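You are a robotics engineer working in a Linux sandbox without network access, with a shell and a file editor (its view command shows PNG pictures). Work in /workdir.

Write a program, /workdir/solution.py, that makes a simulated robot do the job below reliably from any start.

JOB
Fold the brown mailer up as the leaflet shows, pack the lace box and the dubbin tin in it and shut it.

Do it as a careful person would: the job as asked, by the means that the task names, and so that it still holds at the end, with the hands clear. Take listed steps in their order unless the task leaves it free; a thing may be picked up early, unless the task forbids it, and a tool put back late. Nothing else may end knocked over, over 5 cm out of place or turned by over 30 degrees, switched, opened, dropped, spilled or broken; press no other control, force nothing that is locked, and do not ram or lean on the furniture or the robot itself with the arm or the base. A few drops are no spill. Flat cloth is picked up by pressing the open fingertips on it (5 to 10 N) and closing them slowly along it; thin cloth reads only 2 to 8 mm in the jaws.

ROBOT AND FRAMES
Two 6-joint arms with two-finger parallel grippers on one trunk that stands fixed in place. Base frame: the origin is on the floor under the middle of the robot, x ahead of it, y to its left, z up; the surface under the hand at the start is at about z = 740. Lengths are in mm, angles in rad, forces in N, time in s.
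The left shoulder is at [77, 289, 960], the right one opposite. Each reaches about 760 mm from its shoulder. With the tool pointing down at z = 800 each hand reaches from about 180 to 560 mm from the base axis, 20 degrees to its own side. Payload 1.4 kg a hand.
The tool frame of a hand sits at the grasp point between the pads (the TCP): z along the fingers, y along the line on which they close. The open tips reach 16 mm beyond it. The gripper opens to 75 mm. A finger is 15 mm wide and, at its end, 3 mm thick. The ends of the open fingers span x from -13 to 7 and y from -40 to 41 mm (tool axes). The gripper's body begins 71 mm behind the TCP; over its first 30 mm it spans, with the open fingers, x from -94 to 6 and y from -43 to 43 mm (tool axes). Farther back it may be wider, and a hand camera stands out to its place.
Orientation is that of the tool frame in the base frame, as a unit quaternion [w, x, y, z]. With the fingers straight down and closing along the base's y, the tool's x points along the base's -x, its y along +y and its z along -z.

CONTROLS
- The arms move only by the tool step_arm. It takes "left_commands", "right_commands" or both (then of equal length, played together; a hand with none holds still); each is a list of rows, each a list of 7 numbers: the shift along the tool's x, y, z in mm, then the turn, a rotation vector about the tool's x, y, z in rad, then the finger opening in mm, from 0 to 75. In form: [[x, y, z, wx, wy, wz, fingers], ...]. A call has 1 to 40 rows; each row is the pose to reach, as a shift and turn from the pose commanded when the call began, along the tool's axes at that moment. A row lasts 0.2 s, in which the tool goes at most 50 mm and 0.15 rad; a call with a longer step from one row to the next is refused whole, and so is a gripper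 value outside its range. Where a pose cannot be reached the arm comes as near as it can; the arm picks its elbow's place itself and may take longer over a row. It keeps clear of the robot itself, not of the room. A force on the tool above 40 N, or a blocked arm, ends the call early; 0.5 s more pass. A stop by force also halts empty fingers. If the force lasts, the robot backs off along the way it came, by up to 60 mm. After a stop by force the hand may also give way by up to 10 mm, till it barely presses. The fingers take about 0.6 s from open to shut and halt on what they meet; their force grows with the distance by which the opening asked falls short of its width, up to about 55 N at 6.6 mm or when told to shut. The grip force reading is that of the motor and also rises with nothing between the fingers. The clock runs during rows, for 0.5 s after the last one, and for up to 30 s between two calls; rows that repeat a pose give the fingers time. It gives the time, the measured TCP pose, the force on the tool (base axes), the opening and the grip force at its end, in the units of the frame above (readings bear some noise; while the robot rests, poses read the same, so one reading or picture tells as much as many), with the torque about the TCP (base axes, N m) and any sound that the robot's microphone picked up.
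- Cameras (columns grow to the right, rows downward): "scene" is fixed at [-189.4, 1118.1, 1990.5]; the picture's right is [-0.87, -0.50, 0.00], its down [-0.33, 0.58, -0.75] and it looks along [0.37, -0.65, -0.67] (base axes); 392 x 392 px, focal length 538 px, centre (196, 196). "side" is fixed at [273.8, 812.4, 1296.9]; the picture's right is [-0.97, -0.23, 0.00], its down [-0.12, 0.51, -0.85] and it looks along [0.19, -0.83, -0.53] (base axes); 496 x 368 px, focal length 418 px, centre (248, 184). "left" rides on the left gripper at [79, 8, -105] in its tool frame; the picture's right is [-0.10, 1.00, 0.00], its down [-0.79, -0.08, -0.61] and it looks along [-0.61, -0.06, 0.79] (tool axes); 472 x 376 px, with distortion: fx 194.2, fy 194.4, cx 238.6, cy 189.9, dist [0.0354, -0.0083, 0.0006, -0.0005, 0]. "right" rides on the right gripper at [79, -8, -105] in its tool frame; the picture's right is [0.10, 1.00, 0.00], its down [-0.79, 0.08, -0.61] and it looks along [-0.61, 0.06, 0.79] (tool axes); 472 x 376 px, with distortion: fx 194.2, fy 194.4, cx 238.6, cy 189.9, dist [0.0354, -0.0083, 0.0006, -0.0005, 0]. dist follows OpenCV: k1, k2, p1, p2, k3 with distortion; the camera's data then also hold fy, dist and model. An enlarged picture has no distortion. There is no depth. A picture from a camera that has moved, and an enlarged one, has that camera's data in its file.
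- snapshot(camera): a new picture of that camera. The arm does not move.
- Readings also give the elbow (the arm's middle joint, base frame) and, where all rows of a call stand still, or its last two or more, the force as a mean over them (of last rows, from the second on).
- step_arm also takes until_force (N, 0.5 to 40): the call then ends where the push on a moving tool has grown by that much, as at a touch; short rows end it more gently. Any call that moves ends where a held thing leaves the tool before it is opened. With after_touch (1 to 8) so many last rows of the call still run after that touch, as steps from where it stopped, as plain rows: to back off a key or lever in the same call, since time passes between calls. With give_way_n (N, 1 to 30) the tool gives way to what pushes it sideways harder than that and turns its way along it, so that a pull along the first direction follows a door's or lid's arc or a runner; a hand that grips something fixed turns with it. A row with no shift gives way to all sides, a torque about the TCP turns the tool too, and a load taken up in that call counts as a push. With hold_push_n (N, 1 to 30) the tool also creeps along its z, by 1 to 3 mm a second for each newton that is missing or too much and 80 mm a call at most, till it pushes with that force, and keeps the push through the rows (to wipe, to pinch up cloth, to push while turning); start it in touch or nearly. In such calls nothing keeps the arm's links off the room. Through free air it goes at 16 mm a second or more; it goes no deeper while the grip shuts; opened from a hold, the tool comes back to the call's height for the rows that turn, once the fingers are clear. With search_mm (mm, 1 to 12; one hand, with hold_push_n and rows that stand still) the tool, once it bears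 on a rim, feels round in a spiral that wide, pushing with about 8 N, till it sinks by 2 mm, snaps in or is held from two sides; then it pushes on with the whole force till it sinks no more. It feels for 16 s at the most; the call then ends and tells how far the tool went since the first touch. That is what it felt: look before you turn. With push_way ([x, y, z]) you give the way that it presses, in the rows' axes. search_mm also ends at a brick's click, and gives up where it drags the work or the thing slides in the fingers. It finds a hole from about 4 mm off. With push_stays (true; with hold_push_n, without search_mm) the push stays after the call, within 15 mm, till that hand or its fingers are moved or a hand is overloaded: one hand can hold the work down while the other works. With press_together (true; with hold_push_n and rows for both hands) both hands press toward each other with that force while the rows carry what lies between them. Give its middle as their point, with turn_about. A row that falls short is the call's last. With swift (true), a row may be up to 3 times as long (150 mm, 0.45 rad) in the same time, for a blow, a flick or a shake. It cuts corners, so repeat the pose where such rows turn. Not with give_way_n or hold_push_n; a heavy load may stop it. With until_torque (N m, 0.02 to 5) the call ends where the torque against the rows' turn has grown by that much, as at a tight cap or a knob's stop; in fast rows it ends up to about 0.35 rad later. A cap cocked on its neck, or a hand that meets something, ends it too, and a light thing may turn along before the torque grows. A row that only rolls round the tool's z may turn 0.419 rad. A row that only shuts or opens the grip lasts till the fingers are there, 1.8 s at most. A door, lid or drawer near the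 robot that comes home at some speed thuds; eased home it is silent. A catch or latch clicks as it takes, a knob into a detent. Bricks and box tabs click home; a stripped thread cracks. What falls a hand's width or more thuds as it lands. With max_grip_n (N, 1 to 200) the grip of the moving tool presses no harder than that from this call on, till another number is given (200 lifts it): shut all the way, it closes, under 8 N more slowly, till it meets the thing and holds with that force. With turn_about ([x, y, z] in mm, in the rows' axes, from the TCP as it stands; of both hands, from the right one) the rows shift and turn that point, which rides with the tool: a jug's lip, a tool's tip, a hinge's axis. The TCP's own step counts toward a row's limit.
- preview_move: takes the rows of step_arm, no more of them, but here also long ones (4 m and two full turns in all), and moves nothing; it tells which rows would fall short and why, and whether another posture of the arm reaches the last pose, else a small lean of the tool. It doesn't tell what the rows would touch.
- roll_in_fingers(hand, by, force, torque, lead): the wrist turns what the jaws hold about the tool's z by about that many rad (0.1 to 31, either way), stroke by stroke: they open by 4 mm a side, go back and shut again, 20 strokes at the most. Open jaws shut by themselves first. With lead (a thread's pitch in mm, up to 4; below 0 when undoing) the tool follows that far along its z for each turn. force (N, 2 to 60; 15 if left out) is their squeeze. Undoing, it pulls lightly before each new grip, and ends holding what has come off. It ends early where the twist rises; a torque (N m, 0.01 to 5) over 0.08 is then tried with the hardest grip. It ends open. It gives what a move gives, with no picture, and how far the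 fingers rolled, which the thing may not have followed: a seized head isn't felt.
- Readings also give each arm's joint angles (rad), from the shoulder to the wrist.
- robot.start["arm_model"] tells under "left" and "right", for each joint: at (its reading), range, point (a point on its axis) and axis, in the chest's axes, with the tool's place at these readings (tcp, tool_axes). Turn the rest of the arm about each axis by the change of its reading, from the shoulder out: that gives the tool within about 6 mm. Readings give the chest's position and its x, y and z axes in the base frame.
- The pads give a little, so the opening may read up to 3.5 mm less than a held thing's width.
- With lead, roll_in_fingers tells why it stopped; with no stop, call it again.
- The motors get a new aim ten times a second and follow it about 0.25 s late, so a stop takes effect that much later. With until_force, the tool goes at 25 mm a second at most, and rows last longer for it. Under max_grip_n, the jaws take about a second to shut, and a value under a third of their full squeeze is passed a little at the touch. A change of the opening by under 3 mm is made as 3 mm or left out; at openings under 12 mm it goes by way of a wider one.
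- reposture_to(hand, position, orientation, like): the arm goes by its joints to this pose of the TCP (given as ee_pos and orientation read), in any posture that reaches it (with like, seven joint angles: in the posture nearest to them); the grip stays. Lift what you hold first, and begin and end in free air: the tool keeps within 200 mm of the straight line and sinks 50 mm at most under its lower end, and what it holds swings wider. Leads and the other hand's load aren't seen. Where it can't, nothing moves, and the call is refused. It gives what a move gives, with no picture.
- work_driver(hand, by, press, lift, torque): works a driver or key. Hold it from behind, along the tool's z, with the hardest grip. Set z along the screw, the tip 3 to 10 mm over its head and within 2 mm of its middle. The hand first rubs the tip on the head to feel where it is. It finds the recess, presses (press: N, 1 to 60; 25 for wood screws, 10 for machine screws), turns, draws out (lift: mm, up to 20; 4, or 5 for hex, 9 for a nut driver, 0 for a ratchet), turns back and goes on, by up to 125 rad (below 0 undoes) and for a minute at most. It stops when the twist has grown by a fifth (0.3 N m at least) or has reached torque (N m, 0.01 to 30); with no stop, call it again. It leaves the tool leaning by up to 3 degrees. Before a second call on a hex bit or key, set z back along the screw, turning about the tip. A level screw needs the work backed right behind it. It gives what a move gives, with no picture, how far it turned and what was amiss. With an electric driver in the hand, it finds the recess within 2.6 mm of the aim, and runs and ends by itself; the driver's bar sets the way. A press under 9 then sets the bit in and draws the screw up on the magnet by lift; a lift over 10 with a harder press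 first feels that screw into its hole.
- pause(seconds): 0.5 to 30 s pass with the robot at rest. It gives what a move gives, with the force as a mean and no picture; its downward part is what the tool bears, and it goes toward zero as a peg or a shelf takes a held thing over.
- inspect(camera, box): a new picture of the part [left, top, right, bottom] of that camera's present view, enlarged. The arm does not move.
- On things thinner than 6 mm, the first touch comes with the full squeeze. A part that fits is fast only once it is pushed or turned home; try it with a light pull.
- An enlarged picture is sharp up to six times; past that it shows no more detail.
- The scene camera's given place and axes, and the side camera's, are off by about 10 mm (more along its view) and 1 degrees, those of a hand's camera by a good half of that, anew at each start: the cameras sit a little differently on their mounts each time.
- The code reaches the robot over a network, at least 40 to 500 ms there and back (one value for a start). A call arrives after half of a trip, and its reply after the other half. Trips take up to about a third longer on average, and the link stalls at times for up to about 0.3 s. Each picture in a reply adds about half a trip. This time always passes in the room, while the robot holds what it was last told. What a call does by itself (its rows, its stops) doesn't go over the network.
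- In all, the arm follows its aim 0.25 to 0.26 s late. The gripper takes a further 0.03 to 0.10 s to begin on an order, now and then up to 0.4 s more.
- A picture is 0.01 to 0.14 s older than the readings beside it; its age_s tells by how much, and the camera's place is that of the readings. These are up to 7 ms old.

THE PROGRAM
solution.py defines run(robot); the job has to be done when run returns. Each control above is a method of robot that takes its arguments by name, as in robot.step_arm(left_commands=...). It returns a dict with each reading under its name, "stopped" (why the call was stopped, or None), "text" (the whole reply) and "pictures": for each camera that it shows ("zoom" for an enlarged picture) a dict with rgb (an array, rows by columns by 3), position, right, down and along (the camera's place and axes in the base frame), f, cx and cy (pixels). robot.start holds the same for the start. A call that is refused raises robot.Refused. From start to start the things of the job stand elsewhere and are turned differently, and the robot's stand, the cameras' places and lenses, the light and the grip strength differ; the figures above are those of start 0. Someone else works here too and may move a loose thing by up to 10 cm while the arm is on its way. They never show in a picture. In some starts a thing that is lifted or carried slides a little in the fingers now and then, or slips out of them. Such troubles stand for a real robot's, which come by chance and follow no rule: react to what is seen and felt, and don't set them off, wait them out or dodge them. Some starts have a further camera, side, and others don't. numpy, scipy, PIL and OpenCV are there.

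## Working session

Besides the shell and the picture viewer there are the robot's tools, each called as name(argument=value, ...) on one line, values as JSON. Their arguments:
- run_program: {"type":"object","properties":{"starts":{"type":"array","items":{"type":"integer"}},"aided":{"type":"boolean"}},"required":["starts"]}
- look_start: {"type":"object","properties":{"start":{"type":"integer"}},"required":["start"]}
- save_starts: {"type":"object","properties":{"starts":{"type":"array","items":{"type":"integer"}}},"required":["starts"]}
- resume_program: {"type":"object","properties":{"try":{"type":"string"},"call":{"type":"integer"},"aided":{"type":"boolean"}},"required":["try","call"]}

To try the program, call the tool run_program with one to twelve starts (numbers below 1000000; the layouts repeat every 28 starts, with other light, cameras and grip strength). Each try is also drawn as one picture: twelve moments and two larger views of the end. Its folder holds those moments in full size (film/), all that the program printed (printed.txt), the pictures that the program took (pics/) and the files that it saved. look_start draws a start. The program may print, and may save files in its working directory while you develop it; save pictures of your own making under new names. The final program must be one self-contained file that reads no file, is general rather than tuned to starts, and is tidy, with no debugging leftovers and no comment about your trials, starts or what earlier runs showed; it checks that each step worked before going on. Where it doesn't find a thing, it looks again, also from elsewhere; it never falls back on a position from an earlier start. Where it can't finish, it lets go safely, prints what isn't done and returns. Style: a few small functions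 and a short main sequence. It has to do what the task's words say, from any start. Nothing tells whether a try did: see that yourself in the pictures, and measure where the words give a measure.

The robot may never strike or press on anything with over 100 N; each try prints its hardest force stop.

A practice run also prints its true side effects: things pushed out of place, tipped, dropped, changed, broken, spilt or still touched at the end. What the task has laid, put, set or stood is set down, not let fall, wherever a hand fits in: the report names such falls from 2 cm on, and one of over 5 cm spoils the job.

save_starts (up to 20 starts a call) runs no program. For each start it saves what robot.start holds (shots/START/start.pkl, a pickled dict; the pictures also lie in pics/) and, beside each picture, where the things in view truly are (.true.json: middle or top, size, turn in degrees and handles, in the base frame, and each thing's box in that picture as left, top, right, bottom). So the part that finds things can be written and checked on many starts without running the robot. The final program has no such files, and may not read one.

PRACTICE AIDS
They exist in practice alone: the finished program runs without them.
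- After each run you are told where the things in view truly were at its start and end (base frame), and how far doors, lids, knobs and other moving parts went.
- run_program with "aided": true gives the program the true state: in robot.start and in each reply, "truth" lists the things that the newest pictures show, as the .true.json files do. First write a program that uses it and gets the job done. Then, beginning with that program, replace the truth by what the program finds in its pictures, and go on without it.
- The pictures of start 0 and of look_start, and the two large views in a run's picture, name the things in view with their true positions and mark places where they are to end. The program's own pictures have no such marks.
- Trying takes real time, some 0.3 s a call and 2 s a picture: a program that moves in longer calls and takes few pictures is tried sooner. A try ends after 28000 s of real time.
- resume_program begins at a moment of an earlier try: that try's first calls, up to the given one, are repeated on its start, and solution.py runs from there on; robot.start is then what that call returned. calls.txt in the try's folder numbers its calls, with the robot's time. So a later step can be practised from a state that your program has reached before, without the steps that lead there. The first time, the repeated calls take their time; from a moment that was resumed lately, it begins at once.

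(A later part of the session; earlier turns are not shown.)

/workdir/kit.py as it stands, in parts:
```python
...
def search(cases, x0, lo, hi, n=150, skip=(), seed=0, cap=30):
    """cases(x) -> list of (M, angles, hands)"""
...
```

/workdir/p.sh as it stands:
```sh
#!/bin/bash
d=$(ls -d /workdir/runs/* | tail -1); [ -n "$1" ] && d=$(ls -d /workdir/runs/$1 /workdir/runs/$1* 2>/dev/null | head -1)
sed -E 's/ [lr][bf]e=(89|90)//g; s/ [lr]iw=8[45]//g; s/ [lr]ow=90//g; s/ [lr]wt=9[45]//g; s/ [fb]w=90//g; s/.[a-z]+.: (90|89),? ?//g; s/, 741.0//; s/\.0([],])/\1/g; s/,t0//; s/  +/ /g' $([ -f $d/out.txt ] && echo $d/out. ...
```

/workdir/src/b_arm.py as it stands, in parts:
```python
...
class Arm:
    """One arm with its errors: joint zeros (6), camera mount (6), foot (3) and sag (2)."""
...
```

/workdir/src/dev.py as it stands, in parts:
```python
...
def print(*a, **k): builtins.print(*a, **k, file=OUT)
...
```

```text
off #629 [-17.8 -58.8 146. ] F [ 0.3 -0.3  0.5] g70 M[382.0, 0.0, 741.0],-90.0,t0 bw=91 fw=89 l=91 lbe=90 lfe=90 liw=85 llw=90 low=90 lwt=94 rlw=93 rw
  survey [375.2   2.8] -90.1 [('lid', 91), ('tuck', 85)] 0.04 #633 M[382.0, 0.0, 741.0],-90.0,t0 lbe=90 lfe=90 liw=85 llw=90 low=90 lwt=94 rbe=90 rfe=
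END 633 1057 lac[387.0, -25.0, 751.0],89.0,t0 inM[25.  5.  8.] dub[383.0, 50.0, 752.0],-162.0,t0 inM[-50.   1.   9.]

start 171: the program ran to its end; ended at 1161 s after 615 calls; force stops 0; side effects: none; picture: runs/087_start171/film.png
truly, at the start (base frame, mm): brown mailer middle [394.0, 240.0, 741.0], turned -163.0 degrees; lace box middle [410.0, -202.0, 748.0], turned -34.0 degrees; brown mailer inside top [395.0, 236.0, 743.0], turned -163.0 degrees; dubbin tin middle [405.0, 451.0, 749.0], turned 77.0 degrees; brown mailer right lid wing middle [339.0, 36.0, 741.0], turned to 0.0 degrees (shut 90.0, open 0.0); brown mailer front wall middle [368.0, 326.0, 741.0], turned to 0.0 degrees (shut 90.0, open 0.0); brown mailer right back ear middle [303.0, 120.0, 741.0], turned to 0.0 degrees (shut 90.0, open 0.0); brown mailer left front ear middle [485.0, 360.0, 741.0], turned to -0.0 degrees (shut 90.0, open 0.0); brown mailer right front ear middle [252.0, 291.0, 741.0], turned to -0.0 degrees (shut 90.0, open 0.0); brown mailer lid middle [445.0, 68.0, 741.0], turned to -0.0 degrees (shut 90.0, open 0.0); brown mailer tuck flap middle [469.0, -14.0, 741.0], turned to -0.0 degrees (shut 90.0, open 0.0); brown mailer right inner wall middle [203.0, 183.0, 741.0], turned to 0.0 degrees (shut 90.0, open 0.0); brown mailer right wall top middle [236.0, 193.0, 741.0], turned to 0.0 degrees (shut 90.0, open 0.0); brown mailer left outer wall middle [518.0, 277.0, 741.0], turned to -0.0 degrees (shut 90.0, open 0.0); brown mailer right outer wall middle [269.0, 203.0, 741.0], turned to -0.0 degrees (shut 90.0, open 0.0); brown mailer back wall middle [420.0, 153.0, 741.0], turned to -0.0 degrees (shut 90.0, open 0.0)
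truly, at the end (base frame, mm): brown mailer middle [378.0, 5.0, 741.0], turned -90.0 degrees; lace box middle [373.0, -22.0, 751.0], turned 89.0 degrees; brown mailer inside top [382.0, 5.0, 743.0], turned -90.0 degrees; dubbin tin middle [380.0, 56.0, 752.0], turned -44.0 degrees; brown mailer left wall top middle [378.0, 101.0, 804.0], turned to 94.0 degrees (shut 90.0, open 0.0); brown mailer right wall top middle [377.0, -90.0, 804.0], turned to 94.2 degrees (shut 90.0, open 0.0); brown mailer left front ear middle [345.0, 101.0, 772.0], turned to 89.5 degrees (shut 90.0, open 0.0); brown mailer left outer wall middle [378.0, 104.0, 773.0], turned to 89.6 degrees (shut 90.0, open 0.0); brown mailer right outer wall middle [377.0, -93.0, 773.0], turned to 89.6 degrees (shut 90.0, open 0.0); brown mailer right front ear middle [344.0, -90.0, 772.0], turned to 89.5 degrees (shut 90.0, open 0.0); brown mailer left lid wing middle [378.0, 92.0, 779.0], turned to 91.2 degrees (shut 90.0, open 0.0); brown mailer left inner wall middle [378.0, 97.0, 773.0], turned to 85.3 degrees (shut 90.0, open 0.0); brown mailer right inner wall middle [377.0, -86.0, 773.0], turned to 85.1 degrees (shut 90.0, open 0.0); brown mailer right lid wing middle [378.0, -80.0, 779.0], turned to 93.5 degrees (shut 90.0, open 0.0); brown mailer left back ear middle [410.0, 101.0, 771.0], turned to 89.5 degrees (shut 90.0, open 0.0); brown mailer right back ear middle [410.0, -90.0, 771.0], turned to 89.5 degrees (shut 90.0, open 0.0)
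truly, parts that move: brown mailer right lid wing turns from 90 (shut) to 0 (open) degrees: 0 at the start, -2.2 to 160.6 on the way, 93.5 at the end; brown mailer front wall turns from 90 (shut) to 0 (open) degrees: 0 at the start, 0 to 159.6 on the way, 89.2 at the end; brown mailer right back ear turns from 90 (shut) to 0 (open) degrees: 0 at the start, -70.4 to 148.8 on the way, 89.5 at the end; brown mailer left front ear turns from 90 (shut) to 0 (open) degrees: -0 at the start, -73.6 to 150.7 on the way, 89.5 at the end; brown mailer right front ear turns from 90 (shut) to 0 (open) degrees: -0 at the start, -73.6 to 152.5 on the way, 89.5 at the end; brown mailer lid turns from 90 (shut) to 0 (open) degrees: -0 at the start, -64.9 to 91.1 on the way, 91.1 at the end; brown mailer tuck flap turns from 90 (shut) to 0 (open) degrees: -0 at the start, -0 to 116.5 on the way, 88.5 at the end; brown mailer right inner wall turns from 90 (shut) to 0 (open) degrees: 0 at the start, -0.4 to 110.3 on the way, 85.1 at the end
off #611 [-19.  -59.5 145.2] F [-0.7  0.3  0.5] g70 M[378.0, 5.0, 741.0],-90.0,t0 bw=91 fw=89 l=91 lbe=90 lfe=90 liw=85 llw=91 low=90 lwt=94 rlw=94 rw
  survey [373.3   1. ] -90.7 [('lid', 120), ('tuck', 53)] 0.04 #615 M[378.0, 5.0, 741.0],-90.0,t0 lbe=90 lfe=90 liw=85 llw=91 low=90 lwt=94 rbe=90 rfe
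END 615 1160 lac[373.0, -22.0, 751.0],89.0,t0 inM[27. -5.  8.] dub[380.0, 56.0, 752.0],-44.0,t0 inM[-51.   2.   9.]

start 172: the program ran to its end; ended at 1105 s after 609 calls; force stops 0; side effects: none; picture: runs/087_start172/film.png
truly, at the start (base frame, mm): brown mailer middle [352.0, 96.0, 741.0], turned -56.0 degrees; lace box middle [472.0, -184.0, 748.0], turned -105.0 degrees; brown mailer inside top [355.0, 98.0, 743.0], turned -56.0 degrees; dubbin tin middle [340.0, 409.0, 749.0], turned -47.0 degrees; brown mailer left back ear middle [359.0, 246.0, 741.0], turned to 0.0 degrees (shut 90.0, open 0.0); brown mailer left outer wall middle [280.0, 204.0, 741.0], turned to -0.0 degrees (shut 90.0, open 0.0); brown mailer left lid wing middle [440.0, 288.0, 741.0], turned to 0.0 degrees (shut 90.0, open 0.0); brown mailer left wall top middle [260.0, 233.0, 741.0], turned to 0.0 degrees (shut 90.0, open 0.0); brown mailer left inner wall middle [241.0, 261.0, 741.0], turned to 0.0 degrees (shut 90.0, open 0.0); brown mailer back wall middle [427.0, 147.0, 741.0], turned to -0.0 degrees (shut 90.0, open 0.0); brown mailer lid middle [501.0, 196.0, 741.0], turned to -0.0 degrees (shut 90.0, open 0.0); brown mailer left front ear middle [211.0, 147.0, 741.0], turned to -0.0 degrees (shut 90.0, open 0.0); brown mailer front wall middle [277.0, 46.0, 741.0], turned to 0.0 degrees (shut 90.0, open 0.0); brown mailer tuck flap middle [572.0, 244.0, 741.0], turned to -0.0 degrees (shut 90.0, open 0.0); brown mailer right back ear middle [494.0, 45.0, 741.0], turned to 0.0 degrees (shut 90.0, open 0.0); brown mailer right lid wing middle [563.0, 105.0, 741.0], turned to 0.0 degrees (shut 90.0, open 0.0)
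truly, at the end (base frame, mm): brown mailer middle [373.0, -3.0, 741.0], turned -89.0 degrees; lace box middle [374.0, -27.0, 751.0], turned -89.0 degrees; brown mailer inside top [377.0, -2.0, 743.0], turned -89.0 degrees; dubbin tin middle [374.0, 47.0, 752.0], turned 164.0 degrees; brown mailer left wall top middle [371.0, 93.0, 804.0], turned to 94.2 degrees (shut 90.0, open 0.0); brown mailer right wall top middle [375.0, -98.0, 804.0], turned to 94.3 degrees (shut 90.0, open 0.0); brown mailer left front ear middle [338.0, 92.0, 772.0], turned to 89.5 degrees (shut 90.0, open 0.0); brown mailer left outer wall middle [371.0, 96.0, 773.0], turned to 89.6 degrees (shut 90.0, open 0.0); brown mailer right outer wall middle [375.0, -101.0, 773.0], turned to 89.6 degrees (shut 90.0, open 0.0); brown mailer right front ear middle [342.0, -98.0, 772.0], turned to 89.5 degrees (shut 90.0, open 0.0); brown mailer left lid wing middle [371.0, 84.0, 779.0], turned to 90.3 degrees (shut 90.0, open 0.0); brown mailer left inner wall middle [371.0, 89.0, 773.0], turned to 85.1 degrees (shut 90.0, open 0.0); brown mailer right inner wall middle [375.0, -94.0, 773.0], turned to 85.0 degrees (shut 90.0, open 0.0); brown mailer right lid wing middle [375.0, -88.0, 779.0], turned to 94.3 degrees (shut 90.0, open 0.0); brown mailer left back ear middle [403.0, 93.0, 771.0], turned to 89.5 degrees (shut 90.0, open 0.0); brown mailer right back ear middle [407.0, -97.0, 771.0], turned to 89.5 degrees (shut 90.0, open 0.0)
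truly, parts that move: brown mailer left back ear turns from 90 (shut) to 0 (open) degrees: 0 at the start, -71.2 to 147.9 on the way, 89.5 at the end; brown mailer left outer wall turns from 90 (shut) to 0 (open) degrees: -0 at the start, -0 to 90.4 on the way, 89.6 at the end; brown mailer left lid wing turns from 90 (shut) to 0 (open) degrees: 0 at the start, -4.8 to 160.8 on the way, 90.3 at the end; brown mailer left wall top turns from 90 (shut) to 0 (open) degrees: 0 at the start, -0.6 to 98.9 on the way, 94.2 at the end; brown mailer left inner wall turns from 90 (shut) to 0 (open) degrees: 0 at the start, -0.3 to 109.9 on the way, 85.1 at the end; brown mailer back wall turns from 90 (shut) to 0 (open) degrees: -0 at the start, -0 to 158.9 on the way, 91.2 at the end; brown mailer lid turns from 90 (shut) to 0 (open) degrees: -0 at the start, -63 to 91.1 on the way, 91.1 at the end; brown mailer left front ear turns from 90 (shut) to 0 (open) degrees: -0 at the start, -72.2 to 151.4 on the way, 89.5 at the end
off #605 [-17.3 -61.1 144.6] F [-1.  -0.2 -0.1] g70 M[373.0, -3.0, 741.0],-89.0,t0 bw=91 fw=89 l=91 lbe=90 lfe=90 liw=85 llw=90 low=90 lwt=94 rlw=94 r
  survey [375.2  -5.5] -89.6 [('lid', 118), ('tuck', 55)] 0.04 #609 M[373.0, -3.0, 741.0],-89.0,t0 lbe=90 lfe=90 liw=85 llw=90 low=90 lwt=94 rbe=90 rf
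END 609 1104 lac[374.0, -27.0, 751.0],-89.0,t0 inM[24.   0.6  8. ] dub[374.0, 47.0, 752.0],164.0,t0 inM[-50.    1.9   9. ]

start 173: the program ran to its end; ended at 1307 s after 648 calls; force stops 0; side effects: none; picture: runs/087_start173/film.png
truly, at the start (base frame, mm): brown mailer middle [285.0, 86.0, 741.0], turned -88.0 degrees; lace box middle [510.0, -161.0, 748.0], turned -46.0 degrees; brown mailer inside top [289.0, 86.0, 743.0], turned -88.0 degrees; dubbin tin middle [515.0, 395.0, 749.0], turned 150.0 degrees; brown mailer left outer wall middle [281.0, 216.0, 741.0], turned to -0.0 degrees (shut 90.0, open 0.0); brown mailer left wall top middle [280.0, 250.0, 741.0], turned to 0.0 degrees (shut 90.0, open 0.0); brown mailer left back ear middle [371.0, 209.0, 741.0], turned to 0.0 degrees (shut 90.0, open 0.0); brown mailer left inner wall middle [279.0, 285.0, 741.0], turned to 0.0 degrees (shut 90.0, open 0.0); brown mailer left front ear middle [192.0, 204.0, 741.0], turned to -0.0 degrees (shut 90.0, open 0.0); brown mailer left lid wing middle [462.0, 201.0, 741.0], turned to 0.0 degrees (shut 90.0, open 0.0); brown mailer back wall middle [375.0, 88.0, 741.0], turned to -0.0 degrees (shut 90.0, open 0.0); brown mailer front wall middle [194.0, 83.0, 741.0], turned to 0.0 degrees (shut 90.0, open 0.0); brown mailer lid middle [464.0, 90.0, 741.0], turned to -0.0 degrees (shut 90.0, open 0.0); brown mailer right inner wall middle [290.0, -113.0, 741.0], turned to 0.0 degrees (shut 90.0, open 0.0); brown mailer tuck flap middle [549.0, 93.0, 741.0], turned to -0.0 degrees (shut 90.0, open 0.0); brown mailer right back ear middle [377.0, -33.0, 741.0], turned to 0.0 degrees (shut 90.0, open 0.0)
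truly, at the end (base frame, mm): brown mailer middle [389.0, -3.0, 742.0], turned -90.0 degrees; lace box middle [391.0, -28.0, 751.0], turned 90.0 degrees; brown mailer inside top [393.0, -3.0, 743.0], turned -90.0 degrees; dubbin tin middle [391.0, 46.0, 752.0], turned 60.0 degrees; brown mailer left wall top middle [388.0, 92.0, 804.0], turned to 94.8 degrees (shut 90.0, open 0.0); brown mailer right wall top middle [390.0, -98.0, 804.0], turned to 94.4 degrees (shut 90.0, open 0.0); brown mailer left front ear middle [355.0, 92.0, 772.0], turned to 89.5 degrees (shut 90.0, open 0.0); brown mailer left outer wall middle [388.0, 95.0, 773.0], turned to 89.6 degrees (shut 90.0, open 0.0); brown mailer right outer wall middle [390.0, -102.0, 773.0], turned to 89.6 degrees (shut 90.0, open 0.0); brown mailer left lid wing middle [389.0, 83.0, 779.0], turned to 92.6 degrees (shut 90.0, open 0.0); brown mailer left inner wall middle [388.0, 88.0, 773.0], turned to 84.7 degrees (shut 90.0, open 0.0); brown mailer right front ear middle [356.0, -99.0, 772.0], turned to 89.5 degrees (shut 90.0, open 0.0); brown mailer right inner wall middle [389.0, -95.0, 773.0], turned to 84.9 degrees (shut 90.0, open 0.0); brown mailer right lid wing middle [390.0, -89.0, 779.0], turned to 93.0 degrees (shut 90.0, open 0.0); brown mailer left back ear middle [420.0, 92.0, 771.0], turned to 89.5 degrees (shut 90.0, open 0.0); brown mailer right back ear middle [422.0, -98.0, 771.0], turned to 89.5 degrees (shut 90.0, open 0.0)
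truly, parts that move: brown mailer left outer wall turns from 90 (shut) to 0 (open) degrees: -0 at the start, -0 to 90.4 on the way, 89.6 at the end; brown mailer left wall top turns from 90 (shut) to 0 (open) degrees: 0 at the start, 0 to 98.8 on the way, 94.8 at the end; brown mailer left back ear turns from 90 (shut) to 0 (open) degrees: 0 at the start, -63.9 to 149 on the way, 89.5 at the end; brown mailer left inner wall turns from 90 (shut) to 0 (open) degrees: 0 at the start, -0.1 to 110.4 on the way, 84.7 at the end; brown mailer left front ear turns from 90 (shut) to 0 (open) degrees: -0 at the start, -67.6 to 153.4 on the way, 89.5 at the end; brown mailer left lid wing turns from 90 (shut) to 0 (open) degrees: 0 at the start, -4.4 to 162.5 on the way, 92.6 at the end; brown mailer back wall turns from 90 (shut) to 0 (open) degrees: -0 at the start, -0 to 156.6 on the way, 91.2 at the end; brown mailer front wall turns from 90 (shut) to 0 (open) degrees: 0 at the start, 0 to 157.8 on the way, 89.2 at the end
off #644 [-18.2 -60.3 146.1] F [-0.  -0.4  0.3] g70 M[389.0, -3.0, 741.0],-90.0,t0 bw=91 fw=89 l=91 lbe=90 lfe=90 liw=85 llw=93 low=90 lwt=95 rlw=93 r
  survey [369.2  -5.7] -89.7 [('lid', 89), ('tuck', 86)] 0.04 #648 M[389.0, -3.0, 742.0],-90.0,t0 lbe=90 lfe=90 liw=85 llw=93 low=90 lwt=95 rbe=90 rfe
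END 648 1306 lac[391.0, -28.0, 751.0],90.0,t0 inM[25.  2.  8.] dub[391.0, 46.0, 752.0],60.0,t0 inM[-49.   2.   9.]

start 174: the program ran to its end; ended at 1077 s after 636 calls; force stops 0; side effects: none; picture: runs/087_start174/film.png
truly, at the start (base frame, mm): brown mailer middle [428.0, 200.0, 741.0], turned -63.0 degrees; lace box middle [443.0, -226.0, 748.0], turned -121.0 degrees; brown mailer inside top [432.0, 202.0, 743.0], turned -63.0 degrees; dubbin tin middle [463.0, 590.0, 749.0], turned 93.0 degrees; brown mailer left inner wall middle [337.0, 377.0, 741.0], turned to -0.0 degrees (shut 90.0, open 0.0); brown mailer left wall top middle [352.0, 346.0, 741.0], turned to -0.0 degrees (shut 90.0, open 0.0); brown mailer left outer wall middle [368.0, 315.0, 741.0], turned to -0.0 degrees (shut 90.0, open 0.0); brown mailer left front ear middle [293.0, 267.0, 741.0], turned to -0.0 degrees (shut 90.0, open 0.0); brown mailer left back ear middle [452.0, 348.0, 741.0], turned to 0.0 degrees (shut 90.0, open 0.0)
truly, at the end (base frame, mm): brown mailer middle [370.0, -12.0, 741.0], turned -88.0 degrees; lace box middle [374.0, -34.0, 751.0], turned -88.0 degrees; brown mailer inside top [374.0, -11.0, 743.0], turned -88.0 degrees; dubbin tin middle [369.0, 41.0, 752.0], turned 66.0 degrees; brown mailer left wall top middle [366.0, 84.0, 804.0], turned to 94.1 degrees (shut 90.0, open 0.0); brown mailer right wall top middle [373.0, -107.0, 804.0], turned to 94.3 degrees (shut 90.0, open 0.0); brown mailer left outer wall middle [366.0, 87.0, 773.0], turned to 89.6 degrees (shut 90.0, open 0.0); brown mailer left front ear middle [333.0, 82.0, 772.0], turned to 89.5 degrees (shut 90.0, open 0.0); brown mailer right outer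 wall middle [373.0, -110.0, 773.0], turned to 89.6 degrees (shut 90.0, open 0.0); brown mailer right front ear middle [340.0, -108.0, 772.0], turned to 89.5 degrees (shut 90.0, open 0.0); brown mailer left lid wing middle [367.0, 76.0, 779.0], turned to 89.3 degrees (shut 90.0, open 0.0); brown mailer left inner wall middle [367.0, 80.0, 773.0], turned to 85.2 degrees (shut 90.0, open 0.0); brown mailer right inner wall middle [373.0, -103.0, 773.0], turned to 85.0 degrees (shut 90.0, open 0.0); brown mailer right lid wing middle [373.0, -97.0, 779.0], turned to 93.6 degrees (shut 90.0, open 0.0); brown mailer left back ear middle [399.0, 85.0, 771.0], turned to 89.5 degrees (shut 90.0, open 0.0); brown mailer right back ear middle [405.0, -105.0, 771.0], turned to 89.5 degrees (shut 90.0, open 0.0)
truly, parts that move: brown mailer left inner wall turns from 90 (shut) to 0 (open) degrees: -0 at the start, -0.3 to 109.5 on the way, 85.2 at the end; brown mailer left wall top turns from 90 (shut) to 0 (open) degrees: -0 at the start, -1.4 to 98.9 on the way, 94.1 at the end; brown mailer left outer wall turns from 90 (shut) to 0 (open) degrees: -0 at the start, -0 to 90.4 on the way, 89.6 at the end; brown mailer left front ear turns from 90 (shut) to 0 (open) degrees: -0 at the start, -68.6 to 152.8 on the way, 89.5 at the end; brown mailer left back ear turns from 90 (shut) to 0 (open) degrees: 0 at the start, -69.6 to 146.3 on the way, 89.5 at the end; brown mailer front wall turns from 90 (shut) to 0 (open) degrees: 0 at the start, 0 to 158.1 on the way, 89.2 at the end; brown mailer back wall turns from 90 (shut) to 0 (open) degrees: -0 at the start, -0 to 158.4 on the way, 91.2 at the end; brown mailer right front ear turns from 90 (shut) to 0 (open) degrees: -0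 at the start, -68.6 to 153.2 on the way, 89.5 at the end
off #632 [-18.  -59.9 145.4] F [-0.6  0.5  1.3] g70 M[370.0, -12.0, 741.0],-88.0,t0 bw=91 fw=89 l=91 lbe=90 lfe=90 liw=85 llw=89 low=90 lwt=94 rlw=94 
  survey [376.1  -7.3] -87.2 [('lid', 109), ('tuck', 69)] 0.04 #636 M[370.0, -12.0, 741.0],-88.0,t0 lbe=90 lfe=90 liw=85 llw=89 low=90 lwt=94 rbe=90 r
END 636 1076 lac[374.0, -34.0, 751.0],-88.0,t0 inM[22.1  3.2  8. ] dub[369.0, 41.0, 752.0],66.0,t0 inM[-53.    0.9   9. ]

start 175: the program ran to its end; ended at 915 s after 527 calls; force stops 1, the hardest at 40 N; side effects: lace box is still touched; picture: runs/087_start175/film.png
truly, at the start (base frame, mm): brown mailer middle [374.0, -22.0, 741.0], turned -121.0 degrees; lace box middle [360.0, -422.0, 748.0], turned -114.0 degrees; brown mailer inside top [377.0, -24.0, 743.0], turned -121.0 degrees; dubbin tin middle [326.0, 346.0, 749.0], turned 160.0 degrees; brown mailer right back ear middle [387.0, -172.0, 741.0], turned to 0.0 degrees (shut 90.0, open 0.0); brown mailer front wall middle [297.0, 25.0, 741.0], turned to 0.0 degrees (shut 90.0, open 0.0); brown mailer right wall top middle [288.0, -163.0, 741.0], turned to 0.0 degrees (shut 90.0, open 0.0); brown mailer left front ear middle [360.0, 128.0, 741.0], turned to -0.0 degrees (shut 90.0, open 0.0); brown mailer right inner wall middle [270.0, -192.0, 741.0], turned to 0.0 degrees (shut 90.0, open 0.0); brown mailer right outer wall middle [306.0, -133.0, 741.0], turned to -0.0 degrees (shut 90.0, open 0.0); brown mailer left outer wall middle [441.0, 89.0, 741.0], turned to -0.0 degrees (shut 90.0, open 0.0); brown mailer right lid wing middle [470.0, -210.0, 741.0], turned to 0.0 degrees (shut 90.0, open 0.0); brown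 mailer left wall top middle [459.0, 119.0, 741.0], turned to 0.0 degrees (shut 90.0, open 0.0); brown mailer right front ear middle [235.0, -79.0, 741.0], turned to -0.0 degrees (shut 90.0, open 0.0); brown mailer back wall middle [451.0, -69.0, 741.0], turned to -0.0 degrees (shut 90.0, open 0.0); brown mailer left inner wall middle [477.0, 148.0, 741.0], turned to 0.0 degrees (shut 90.0, open 0.0)
truly, at the end (base frame, mm): brown mailer middle [370.0, 12.0, 741.0], turned -89.0 degrees; lace box middle [409.0, -484.0, 760.0], turned -113.0 degrees; brown mailer inside top [374.0, 12.0, 743.0], turned -89.0 degrees; dubbin tin middle [357.0, 470.0, 749.0], turned 160.0 degrees; brown mailer left wall top middle [369.0, 107.0, 804.0], turned to 94.4 degrees (shut 90.0, open 0.0); brown mailer left lid wing middle [437.0, 98.0, 866.0], turned to 92.7 degrees (shut 90.0, open 0.0); brown mailer left outer wall middle [369.0, 110.0, 773.0], turned to 89.6 degrees (shut 90.0, open 0.0); brown mailer left front ear middle [336.0, 106.0, 772.0], turned to 89.5 degrees (shut 90.0, open 0.0); brown mailer left inner wall middle [369.0, 103.0, 773.0], turned to 84.9 degrees (shut 90.0, open 0.0); brown mailer left back ear middle [402.0, 107.0, 772.0], turned to 89.5 degrees (shut 90.0, open 0.0); brown mailer front wall middle [310.0, 11.0, 773.0], turned to 89.5 degrees (shut 90.0, open 0.0); brown mailer lid middle [458.0, 13.0, 854.0], turned to -29.5 degrees (shut 90.0, open 0.0); brown mailer tuck flap middle [473.0, 13.0, 928.0], turned to 58.1 degrees (shut 90.0, open 0.0); brown mailer back wall middle [429.0, 12.0, 773.0], turned to 89.4 degrees (shut 90.0, open 0.0); brown mailer right lid wing middle [439.0, -73.0, 867.0], turned to 93.3 degrees (shut 90.0,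 open 0.0); brown mailer right wall top middle [371.0, -83.0, 804.0], turned to 94.5 degrees (shut 90.0, open 0.0)
truly, parts that move: brown mailer right back ear turns from 90 (shut) to 0 (open) degrees: 0 at the start, -73.3 to 148.8 on the way, 89.5 at the end; brown mailer front wall turns from 90 (shut) to 0 (open) degrees: 0 at the start, 0 to 157.9 on the way, 89.5 at the end; brown mailer right wall top turns from 90 (shut) to 0 (open) degrees: 0 at the start, -1.1 to 98.7 on the way, 94.5 at the end; brown mailer left front ear turns from 90 (shut) to 0 (open) degrees: -0 at the start, -68 to 151.5 on the way, 89.5 at the end; brown mailer right inner wall turns from 90 (shut) to 0 (open) degrees: 0 at the start, -0.1 to 105.7 on the way, 84.8 at the end; brown mailer right outer wall turns from 90 (shut) to 0 (open) degrees: -0 at the start, -0 to 90.4 on the way, 89.6 at the end; brown mailer left outer wall turns from 90 (shut) to 0 (open) degrees: -0 at the start, -0 to 90.4 on the way, 89.6 at the end; brown mailer right lid wing turns from 90 (shut) to 0 (open) degrees: 0 at the start, -0.8 to 161.3 on the way, 93.3 at the end
  File "solution.py", line 182, in aim
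<run_path>.Failed: the right hand cannot reach its work
```

```bash
cd /workdir; ./p.sh 087_start207 | sed -n '/== crease_lid/,$p' | sed -E 's/ [lr](ow|wt|iw|be|fe)=[0-9]+//g' | cut -c1-150 | head -40; echo ======; ./p.sh 087_start175 | sed -n '/== pack_lace/,$p' | sed -E 's/ [lr](ow|wt|iw|be|fe|lw)=[0-9]+//g; s/dub\[.*//' | cut -c1-170 | head -30
```

```text
== crease_lid 441 836 cpu 22
lead lag[ 2. -5.1 4.4] #455 [121. 101.4 108.5] F [-1.4 2.1 1.6] g56 M[389, -14],-94 fw=89 llw=44
lead lag[-2. -5.5 6.8] #457 [110.5 93.8 116. ] F [-2.8 -2.6 2. ] g56 M[389, -14],-94 fw=89 llw=55
lead lag[-1.4 -4.7 3.8] #459 [ 93. 81.7 119.3] F [-2.1 -0.1 -1.4] g56 M[389, -14],-94 fw=89 l=-26 llw=87
lead lag[ 3. -2.3 0. ] #462 [ 76.5 79.3 117.1] F [-0.8 3.1 -0.7] g56 M[389, -14],-94 fw=89 l=-32 llw=96
lead lag[-6.7 -7.2 2.8] #465 [ 70.3 77.9 118.1] F [-7.5 -5. -2.1] g55 M[390, -15],-96 bw=91 fw=89 l=-30 llw=97
wing off #467 [166.3 75.8 127. ] F [15.2 3.4 2.6] g55 M[429, 59, 750],-86,t5 bw=88 l=-18 llw=88
 survey [260.7 118. ] -62.4 [('lid', -48), ('tuck', 10)] 0.09 #471 M[269, 113, 792],-71,t30 fw=89 l=-28 llw=146 rlw=1 tf=9
 # 472 left hand out of reach, approached as far as the arm can: row 7 (row 7: the arm would meet the robot's body; short by 7.0 mm and 0.017 rad)
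 survey [210.6 190.2] -59.6 [('lid', -46), ('tuck', 11)] 0.09 #475 M[232, 176, 819],-35,t49 bw=91 fw=89 l=1 llw=126 rlw=1 tf=9
 # 476 left hand out of reach, approached as far as the arm can: row 1 (row 1: the arm would meet the robot's body; short by 13.0 mm and 0.017 rad)
 survey [206.2 192.1] -58.2 [('lid', -45), ('tuck', 6)] 0.09 #479 M[234, 178, 820],-33,t50 bw=91 fw=89 l=2 llw=126 rlw=1 tf=9
 shows left wing [-9705 -9437]
 # 480 left hand out of reach, approached as far as the arm can: row 2 (row 2: the arm would meet the robot's body; short by 10.0 mm and 0.07 rad)
 # 482 left hand out of reach, approached as far as the arm can: row 1 (row 1: the arm would meet the robot's body; short by 10.0 mm and 0.07 rad)
pinched #483 [ 59.1 68. 141.1] F [-0.7 -3.7 -2.5] g54 M[229, 168, 825],-40,t61 bw=91 fw=89 l=21 llw=128 tf=9
 survey [277.1 115. ] -76.5 [('lid', -51)] 0.12 #490 M[286, 97, 812],-62,t49 l=-2 llw=139 rlw=1 tf=6
 # 491 left hand out of reach, approached as far as the arm can: row 6 (row 6: the arm would meet the robot's body; short by 11.0 mm and 0.017 rad)
 survey [192.8 204. ] -62.7 [('lid', -54)] 0.06 #494 M[230, 184, 824],-41,t64 bw=91 l=19 llw=130 tf=9
 # 495 left hand out of reach, approached as far as the arm can: row 1 (row 1: the arm would meet the robot's body; short by 11.0 mm and 0.017 rad)
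 survey [193.1 203.4] -58.5 [('lid', -54)] 0.06 #498 M[232, 187, 825],-38,t65 bw=91 l=20 llw=128 tf=9
 # 499 left hand out of reach, approached as far as the arm can: row 1 (row 1: the arm would meet the robot's body; short by 5.0 mm and 0.035 rad)
 # 501 left hand out of reach, approached as far as the arm can: row 1 (row 1: the arm would meet the robot's body; short by 15.0 mm and 0.105 rad)
pinched #502 [ 60.6 82.4 126.1] F [ 0.8 -2.5 -1.8] g54 M[230, 182, 825],-41,t66 bw=91 l=23 llw=129 tf=9
 tipped -1 [446. 62. 931.]
 tipped -3 [446. 62. 951.]
 survey [281. 117.6] -77.9 [('lid', -53)] 0.12 #509 M[286, 97, 811],-63,t49 l=-1 llw=139 rlw=1 tf=4
 survey [192.1 210.9] -63.2 [('lid', -54)] 0.06 #512 M[230, 189, 824],-41,t64 bw=91 l=20 llw=130 tf=8
 # 513 left hand out of reach, approached as far as the arm can: row 1 (row 1: the arm would meet the robot's body; short by 16.0 mm and 0.017 rad)
 survey [187.9 206. ] -60.4 [('lid', -55)] 0.05 #516 M[231, 190, 824],-40,t65 bw=91 l=21 llw=129 tf=8
 # 517 left hand out of reach, approached as far as the arm can: row 1 (row 1: the arm would meet the robot's body; short by 7.0 mm and 0.035 rad)
 # 519 left hand out of reach, approached as far as the arm can: row 1 (row 1: the arm would meet the robot's body; short by 14.0 mm and 0.105 rad)
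pinched #520 [ 61.5 83.7 124.5] F [-0.8 -2.9 -1.2] g54 M[228, 185, 825],-42,t68 bw=91 l=24 llw=130 tf=8
 tipped -3 [443. 61. 945.]
 survey [282.3 114.9] -76.1 [('lid', -53)] 0.13 #527 M[290, 94, 811],-61,t48 bw=91 l=-1 llw=138 rlw=1 tf=4
 # 528 left hand out of reach, approached as far as the arm can: row 6 (row 6: the arm would meet the robot's body; short by 10.0 mm and 0.017 rad)
 survey [198.5 211.6] -66.7 [('lid', -48)] 0.07 #531 M[232, 184, 823],-39,t62 bw=91 l=18 llw=129 tf=7
 # 532 left hand out of reach, approached as far as the arm can: row 1 (row 1: the arm would meet the robot's body; short by 20.0 mm and 0.017 rad)
 survey [197.2 208.8] -64.8 [('lid', -47)] 0.07 #535 M[232, 184, 823],-39,t62 bw=91 l=18 llw=129 tf=7
 # 536 left hand out of reach, approached as far as the arm can: row 2 (row 2: the arm would meet the robot's body; short by 17.0 mm and 0.122 rad)
======
== pack_lace_box 510 879 cpu 23
pick [ 348.2 -438.5] (array([ 350.8, -439.8]), 64) lac[360, -422, 748],-114 inM[433.8 -17.6 5. ] 
lead lag[0. 0. 0.] #515 [437.5 -20.2 27.1] F [-0.2 0.3 -0. ] g75 M[370, 12],-89 bw=89 l=-30 tf=58
lead lag[0. 0. 0.] #516 [437.9 -19.3 2.1] F [-0.5 -0.6 -1.1] g75 M[370, 12],-89 bw=89 l=-30 tf=58
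pick [ 350.8 -439.8] (array([ 397.6, -504.2]), 66) lac[410, -485, 748],-113 inM[497.6 31.3 5. ] 
pick [ 397.6 -504.2] (array([ 396. , -502.8]), 66) lac[410, -485, 748],-113 inM[497.6 31.3 5. ] 
lead lag[0. 0. 0.] #524 [500.8 25.2 27.5] F [-0.7 -0. -0.2] g75 M[370, 12],-89 bw=89 l=-30 tf=58
lead lag[0. 0. 0.] #525 [499.9 24.6 2.3] F [ 0.3 -0.1 -0.9] g75 M[370, 12],-89 bw=89 l=-30 tf=58
 tipped -9 [ 390. -451. 757.]
unreachable [ 389. -440. 757.] [-4.3 6.5 18.1 8.7 16.2 23.1]
Traceback (most recent call last):
 File "solution.py", line 1658, in run
 File "solution.py", line 1706, in main
 File "solution.py", line 1554, in pack_lace_box
 File "solution.py", line 1451, in pack
 File "solution.py", line 1416, in carry_over
 File "solution.py", line 243, in move
 File "solution.py", line 211, in spaced
 File "solution.py", line 182, in aim
<run_path>.Failed: the right hand cannot reach its work
```

```bash
cd /workdir
for d in runs/087_*; do echo $d; sed -n '1,/== pack_lace/p' $d/out.txt | grep -B3 -A400 '== crease_lid' | python3 -c "
import sys,re
o=[]
for l in sys.stdin:
    m=re.search(r'M\[([-\d.]+), ([-\d.]+).*?\],([-\d.]+)',l)
    if l.startswith('  survey'):
        s=re.search(r'\[ ?([-\d.]+) +([-\d.]+) *\] ([-\d.]+)',l); print(' ',*o); o=[f'est{s[3]} tr({m[1][:-2]},{m[2][:-2]},{m[3][:-2]})']; k=0
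    elif l.startswith(('lead','pinched')):
        w=[int(v) for v in re.findall(r'[lr]lw=(-?\d+)',l)]; ld=re.search(r' l=(-?\d+)',l)
        o.append(f'{m[3][:-2]}/{ld and ld[1]}/{w[-1] if w else None}')
" | grep -E '/.*/.*/' | sed 's/None/./g'; done
```

```text
runs/087_start170
  est-90.8 tr(382,1,-91) -91/./43 -91/./55 -91/-26/87 -91/-34/108 -91/-30/119 -91/-29/139 -91/-26/162
  est-90.9 tr(382,1,-91) -90/./27 -90/./51 -90/-26/83 -90/-33/105 -90/-30/116 -90/-28/138 -90/-26/160
runs/087_start171
  est-91.1 tr(376,9,-90) -91/./40 -91/./55 -91/-26/83 -91/-35/105 -91/-30/115 -91/-29/138 -91/-27/160
  est-91.9 tr(377,9,-91) -91/./42 -91/./56 -91/-26/84 -91/-35/106 -91/-30/115 -91/-28/137 -91/-27/161
runs/087_start172
  est-89.3 tr(372,0,-88) -89/./40 -89/./57 -89/-25/82 -89/-34/106 -89/-28/118 -89/-27/138 -89/-26/161
  est-90.0 tr(373,-1,-89) -88/./39 -88/./55 -88/-24/81 -88/-34/105 -88/-30/116 -88/-27/140 -89/-26/163
runs/087_start173
  est-88.9 tr(390,-1,-89) -90/./35 -90/./52 -90/-25/85 -90/-31/104 -90/-27/118 -90/-26/137 -89/-25/162
  est-90.3 tr(390,-2,-89) -89/./28 -89/./52 -89/-25/84 -89/-31/102 -89/-29/114 -89/-28/136 -89/-25/160
runs/087_start174
  est-88.2 tr(369,-7,-89) -89/./46 -89/./52 -89/-25/83 -89/-34/106 -89/-30/117 -89/-29/138 -89/-25/160
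  est-88.6 tr(369,-8,-89) -88/./43 -88/./53 -88/-25/84 -88/-34/106 -88/-31/117 -88/-29/138 -88/-27/161
runs/087_start175
  est-90.9 tr(368,13,-89) -90/./39 -90/./58 -90/-26/84 -90/-34/107 -90/-29/116 -90/-27/137 -90/-26/160
  est-92.0 tr(369,12,-90) -90/./27 -90/./49 -90/-27/85 -90/-34/106 -90/-31/116 -90/-29/138 -90/-26/161
runs/087_start201
  est-89.2 tr(393,-5,-89) -90/./33 -90/./54 -90/-25/86 -90/-32/106 -90/-27/117 -90/-25/138 -90/-27/160
  est-89.9 tr(394,-6,-90) -89/./32 -89/./54 -89/-24/83 -89/-31/105 -89/-29/116 -89/-28/138 -89/-26/162
runs/087_start207
  est-91.2 tr(387,-12,-93) -94/./44 -94/./55 -94/-26/87 -94/-32/96 -96/-30/97
runs/087_start212
  est-89.3 tr(369,-21,-90) -91/./42 -91/./54 -91/-25/84 -91/-34/106 -91/-31/115 -91/-29/138 -91/-26/161
  est-89.9 tr(370,-21,-91) -90/./37 -90/./56 -90/-25/84 -90/-34/107 -90/-30/117 -90/-29/138 -91/-26/160
runs/087_start221
  est-91.6 tr(380,4,-90) -91/./40 -91/./52 -91/-22/81 -91/-33/107 -91/-29/118 -91/-28/139 -91/-26/163
  est-92.4 tr(381,3,-91) -90/./35 -90/./57 -90/-26/84 -90/-32/104 -90/-29/115 -90/-27/137 -90/-25/160
```

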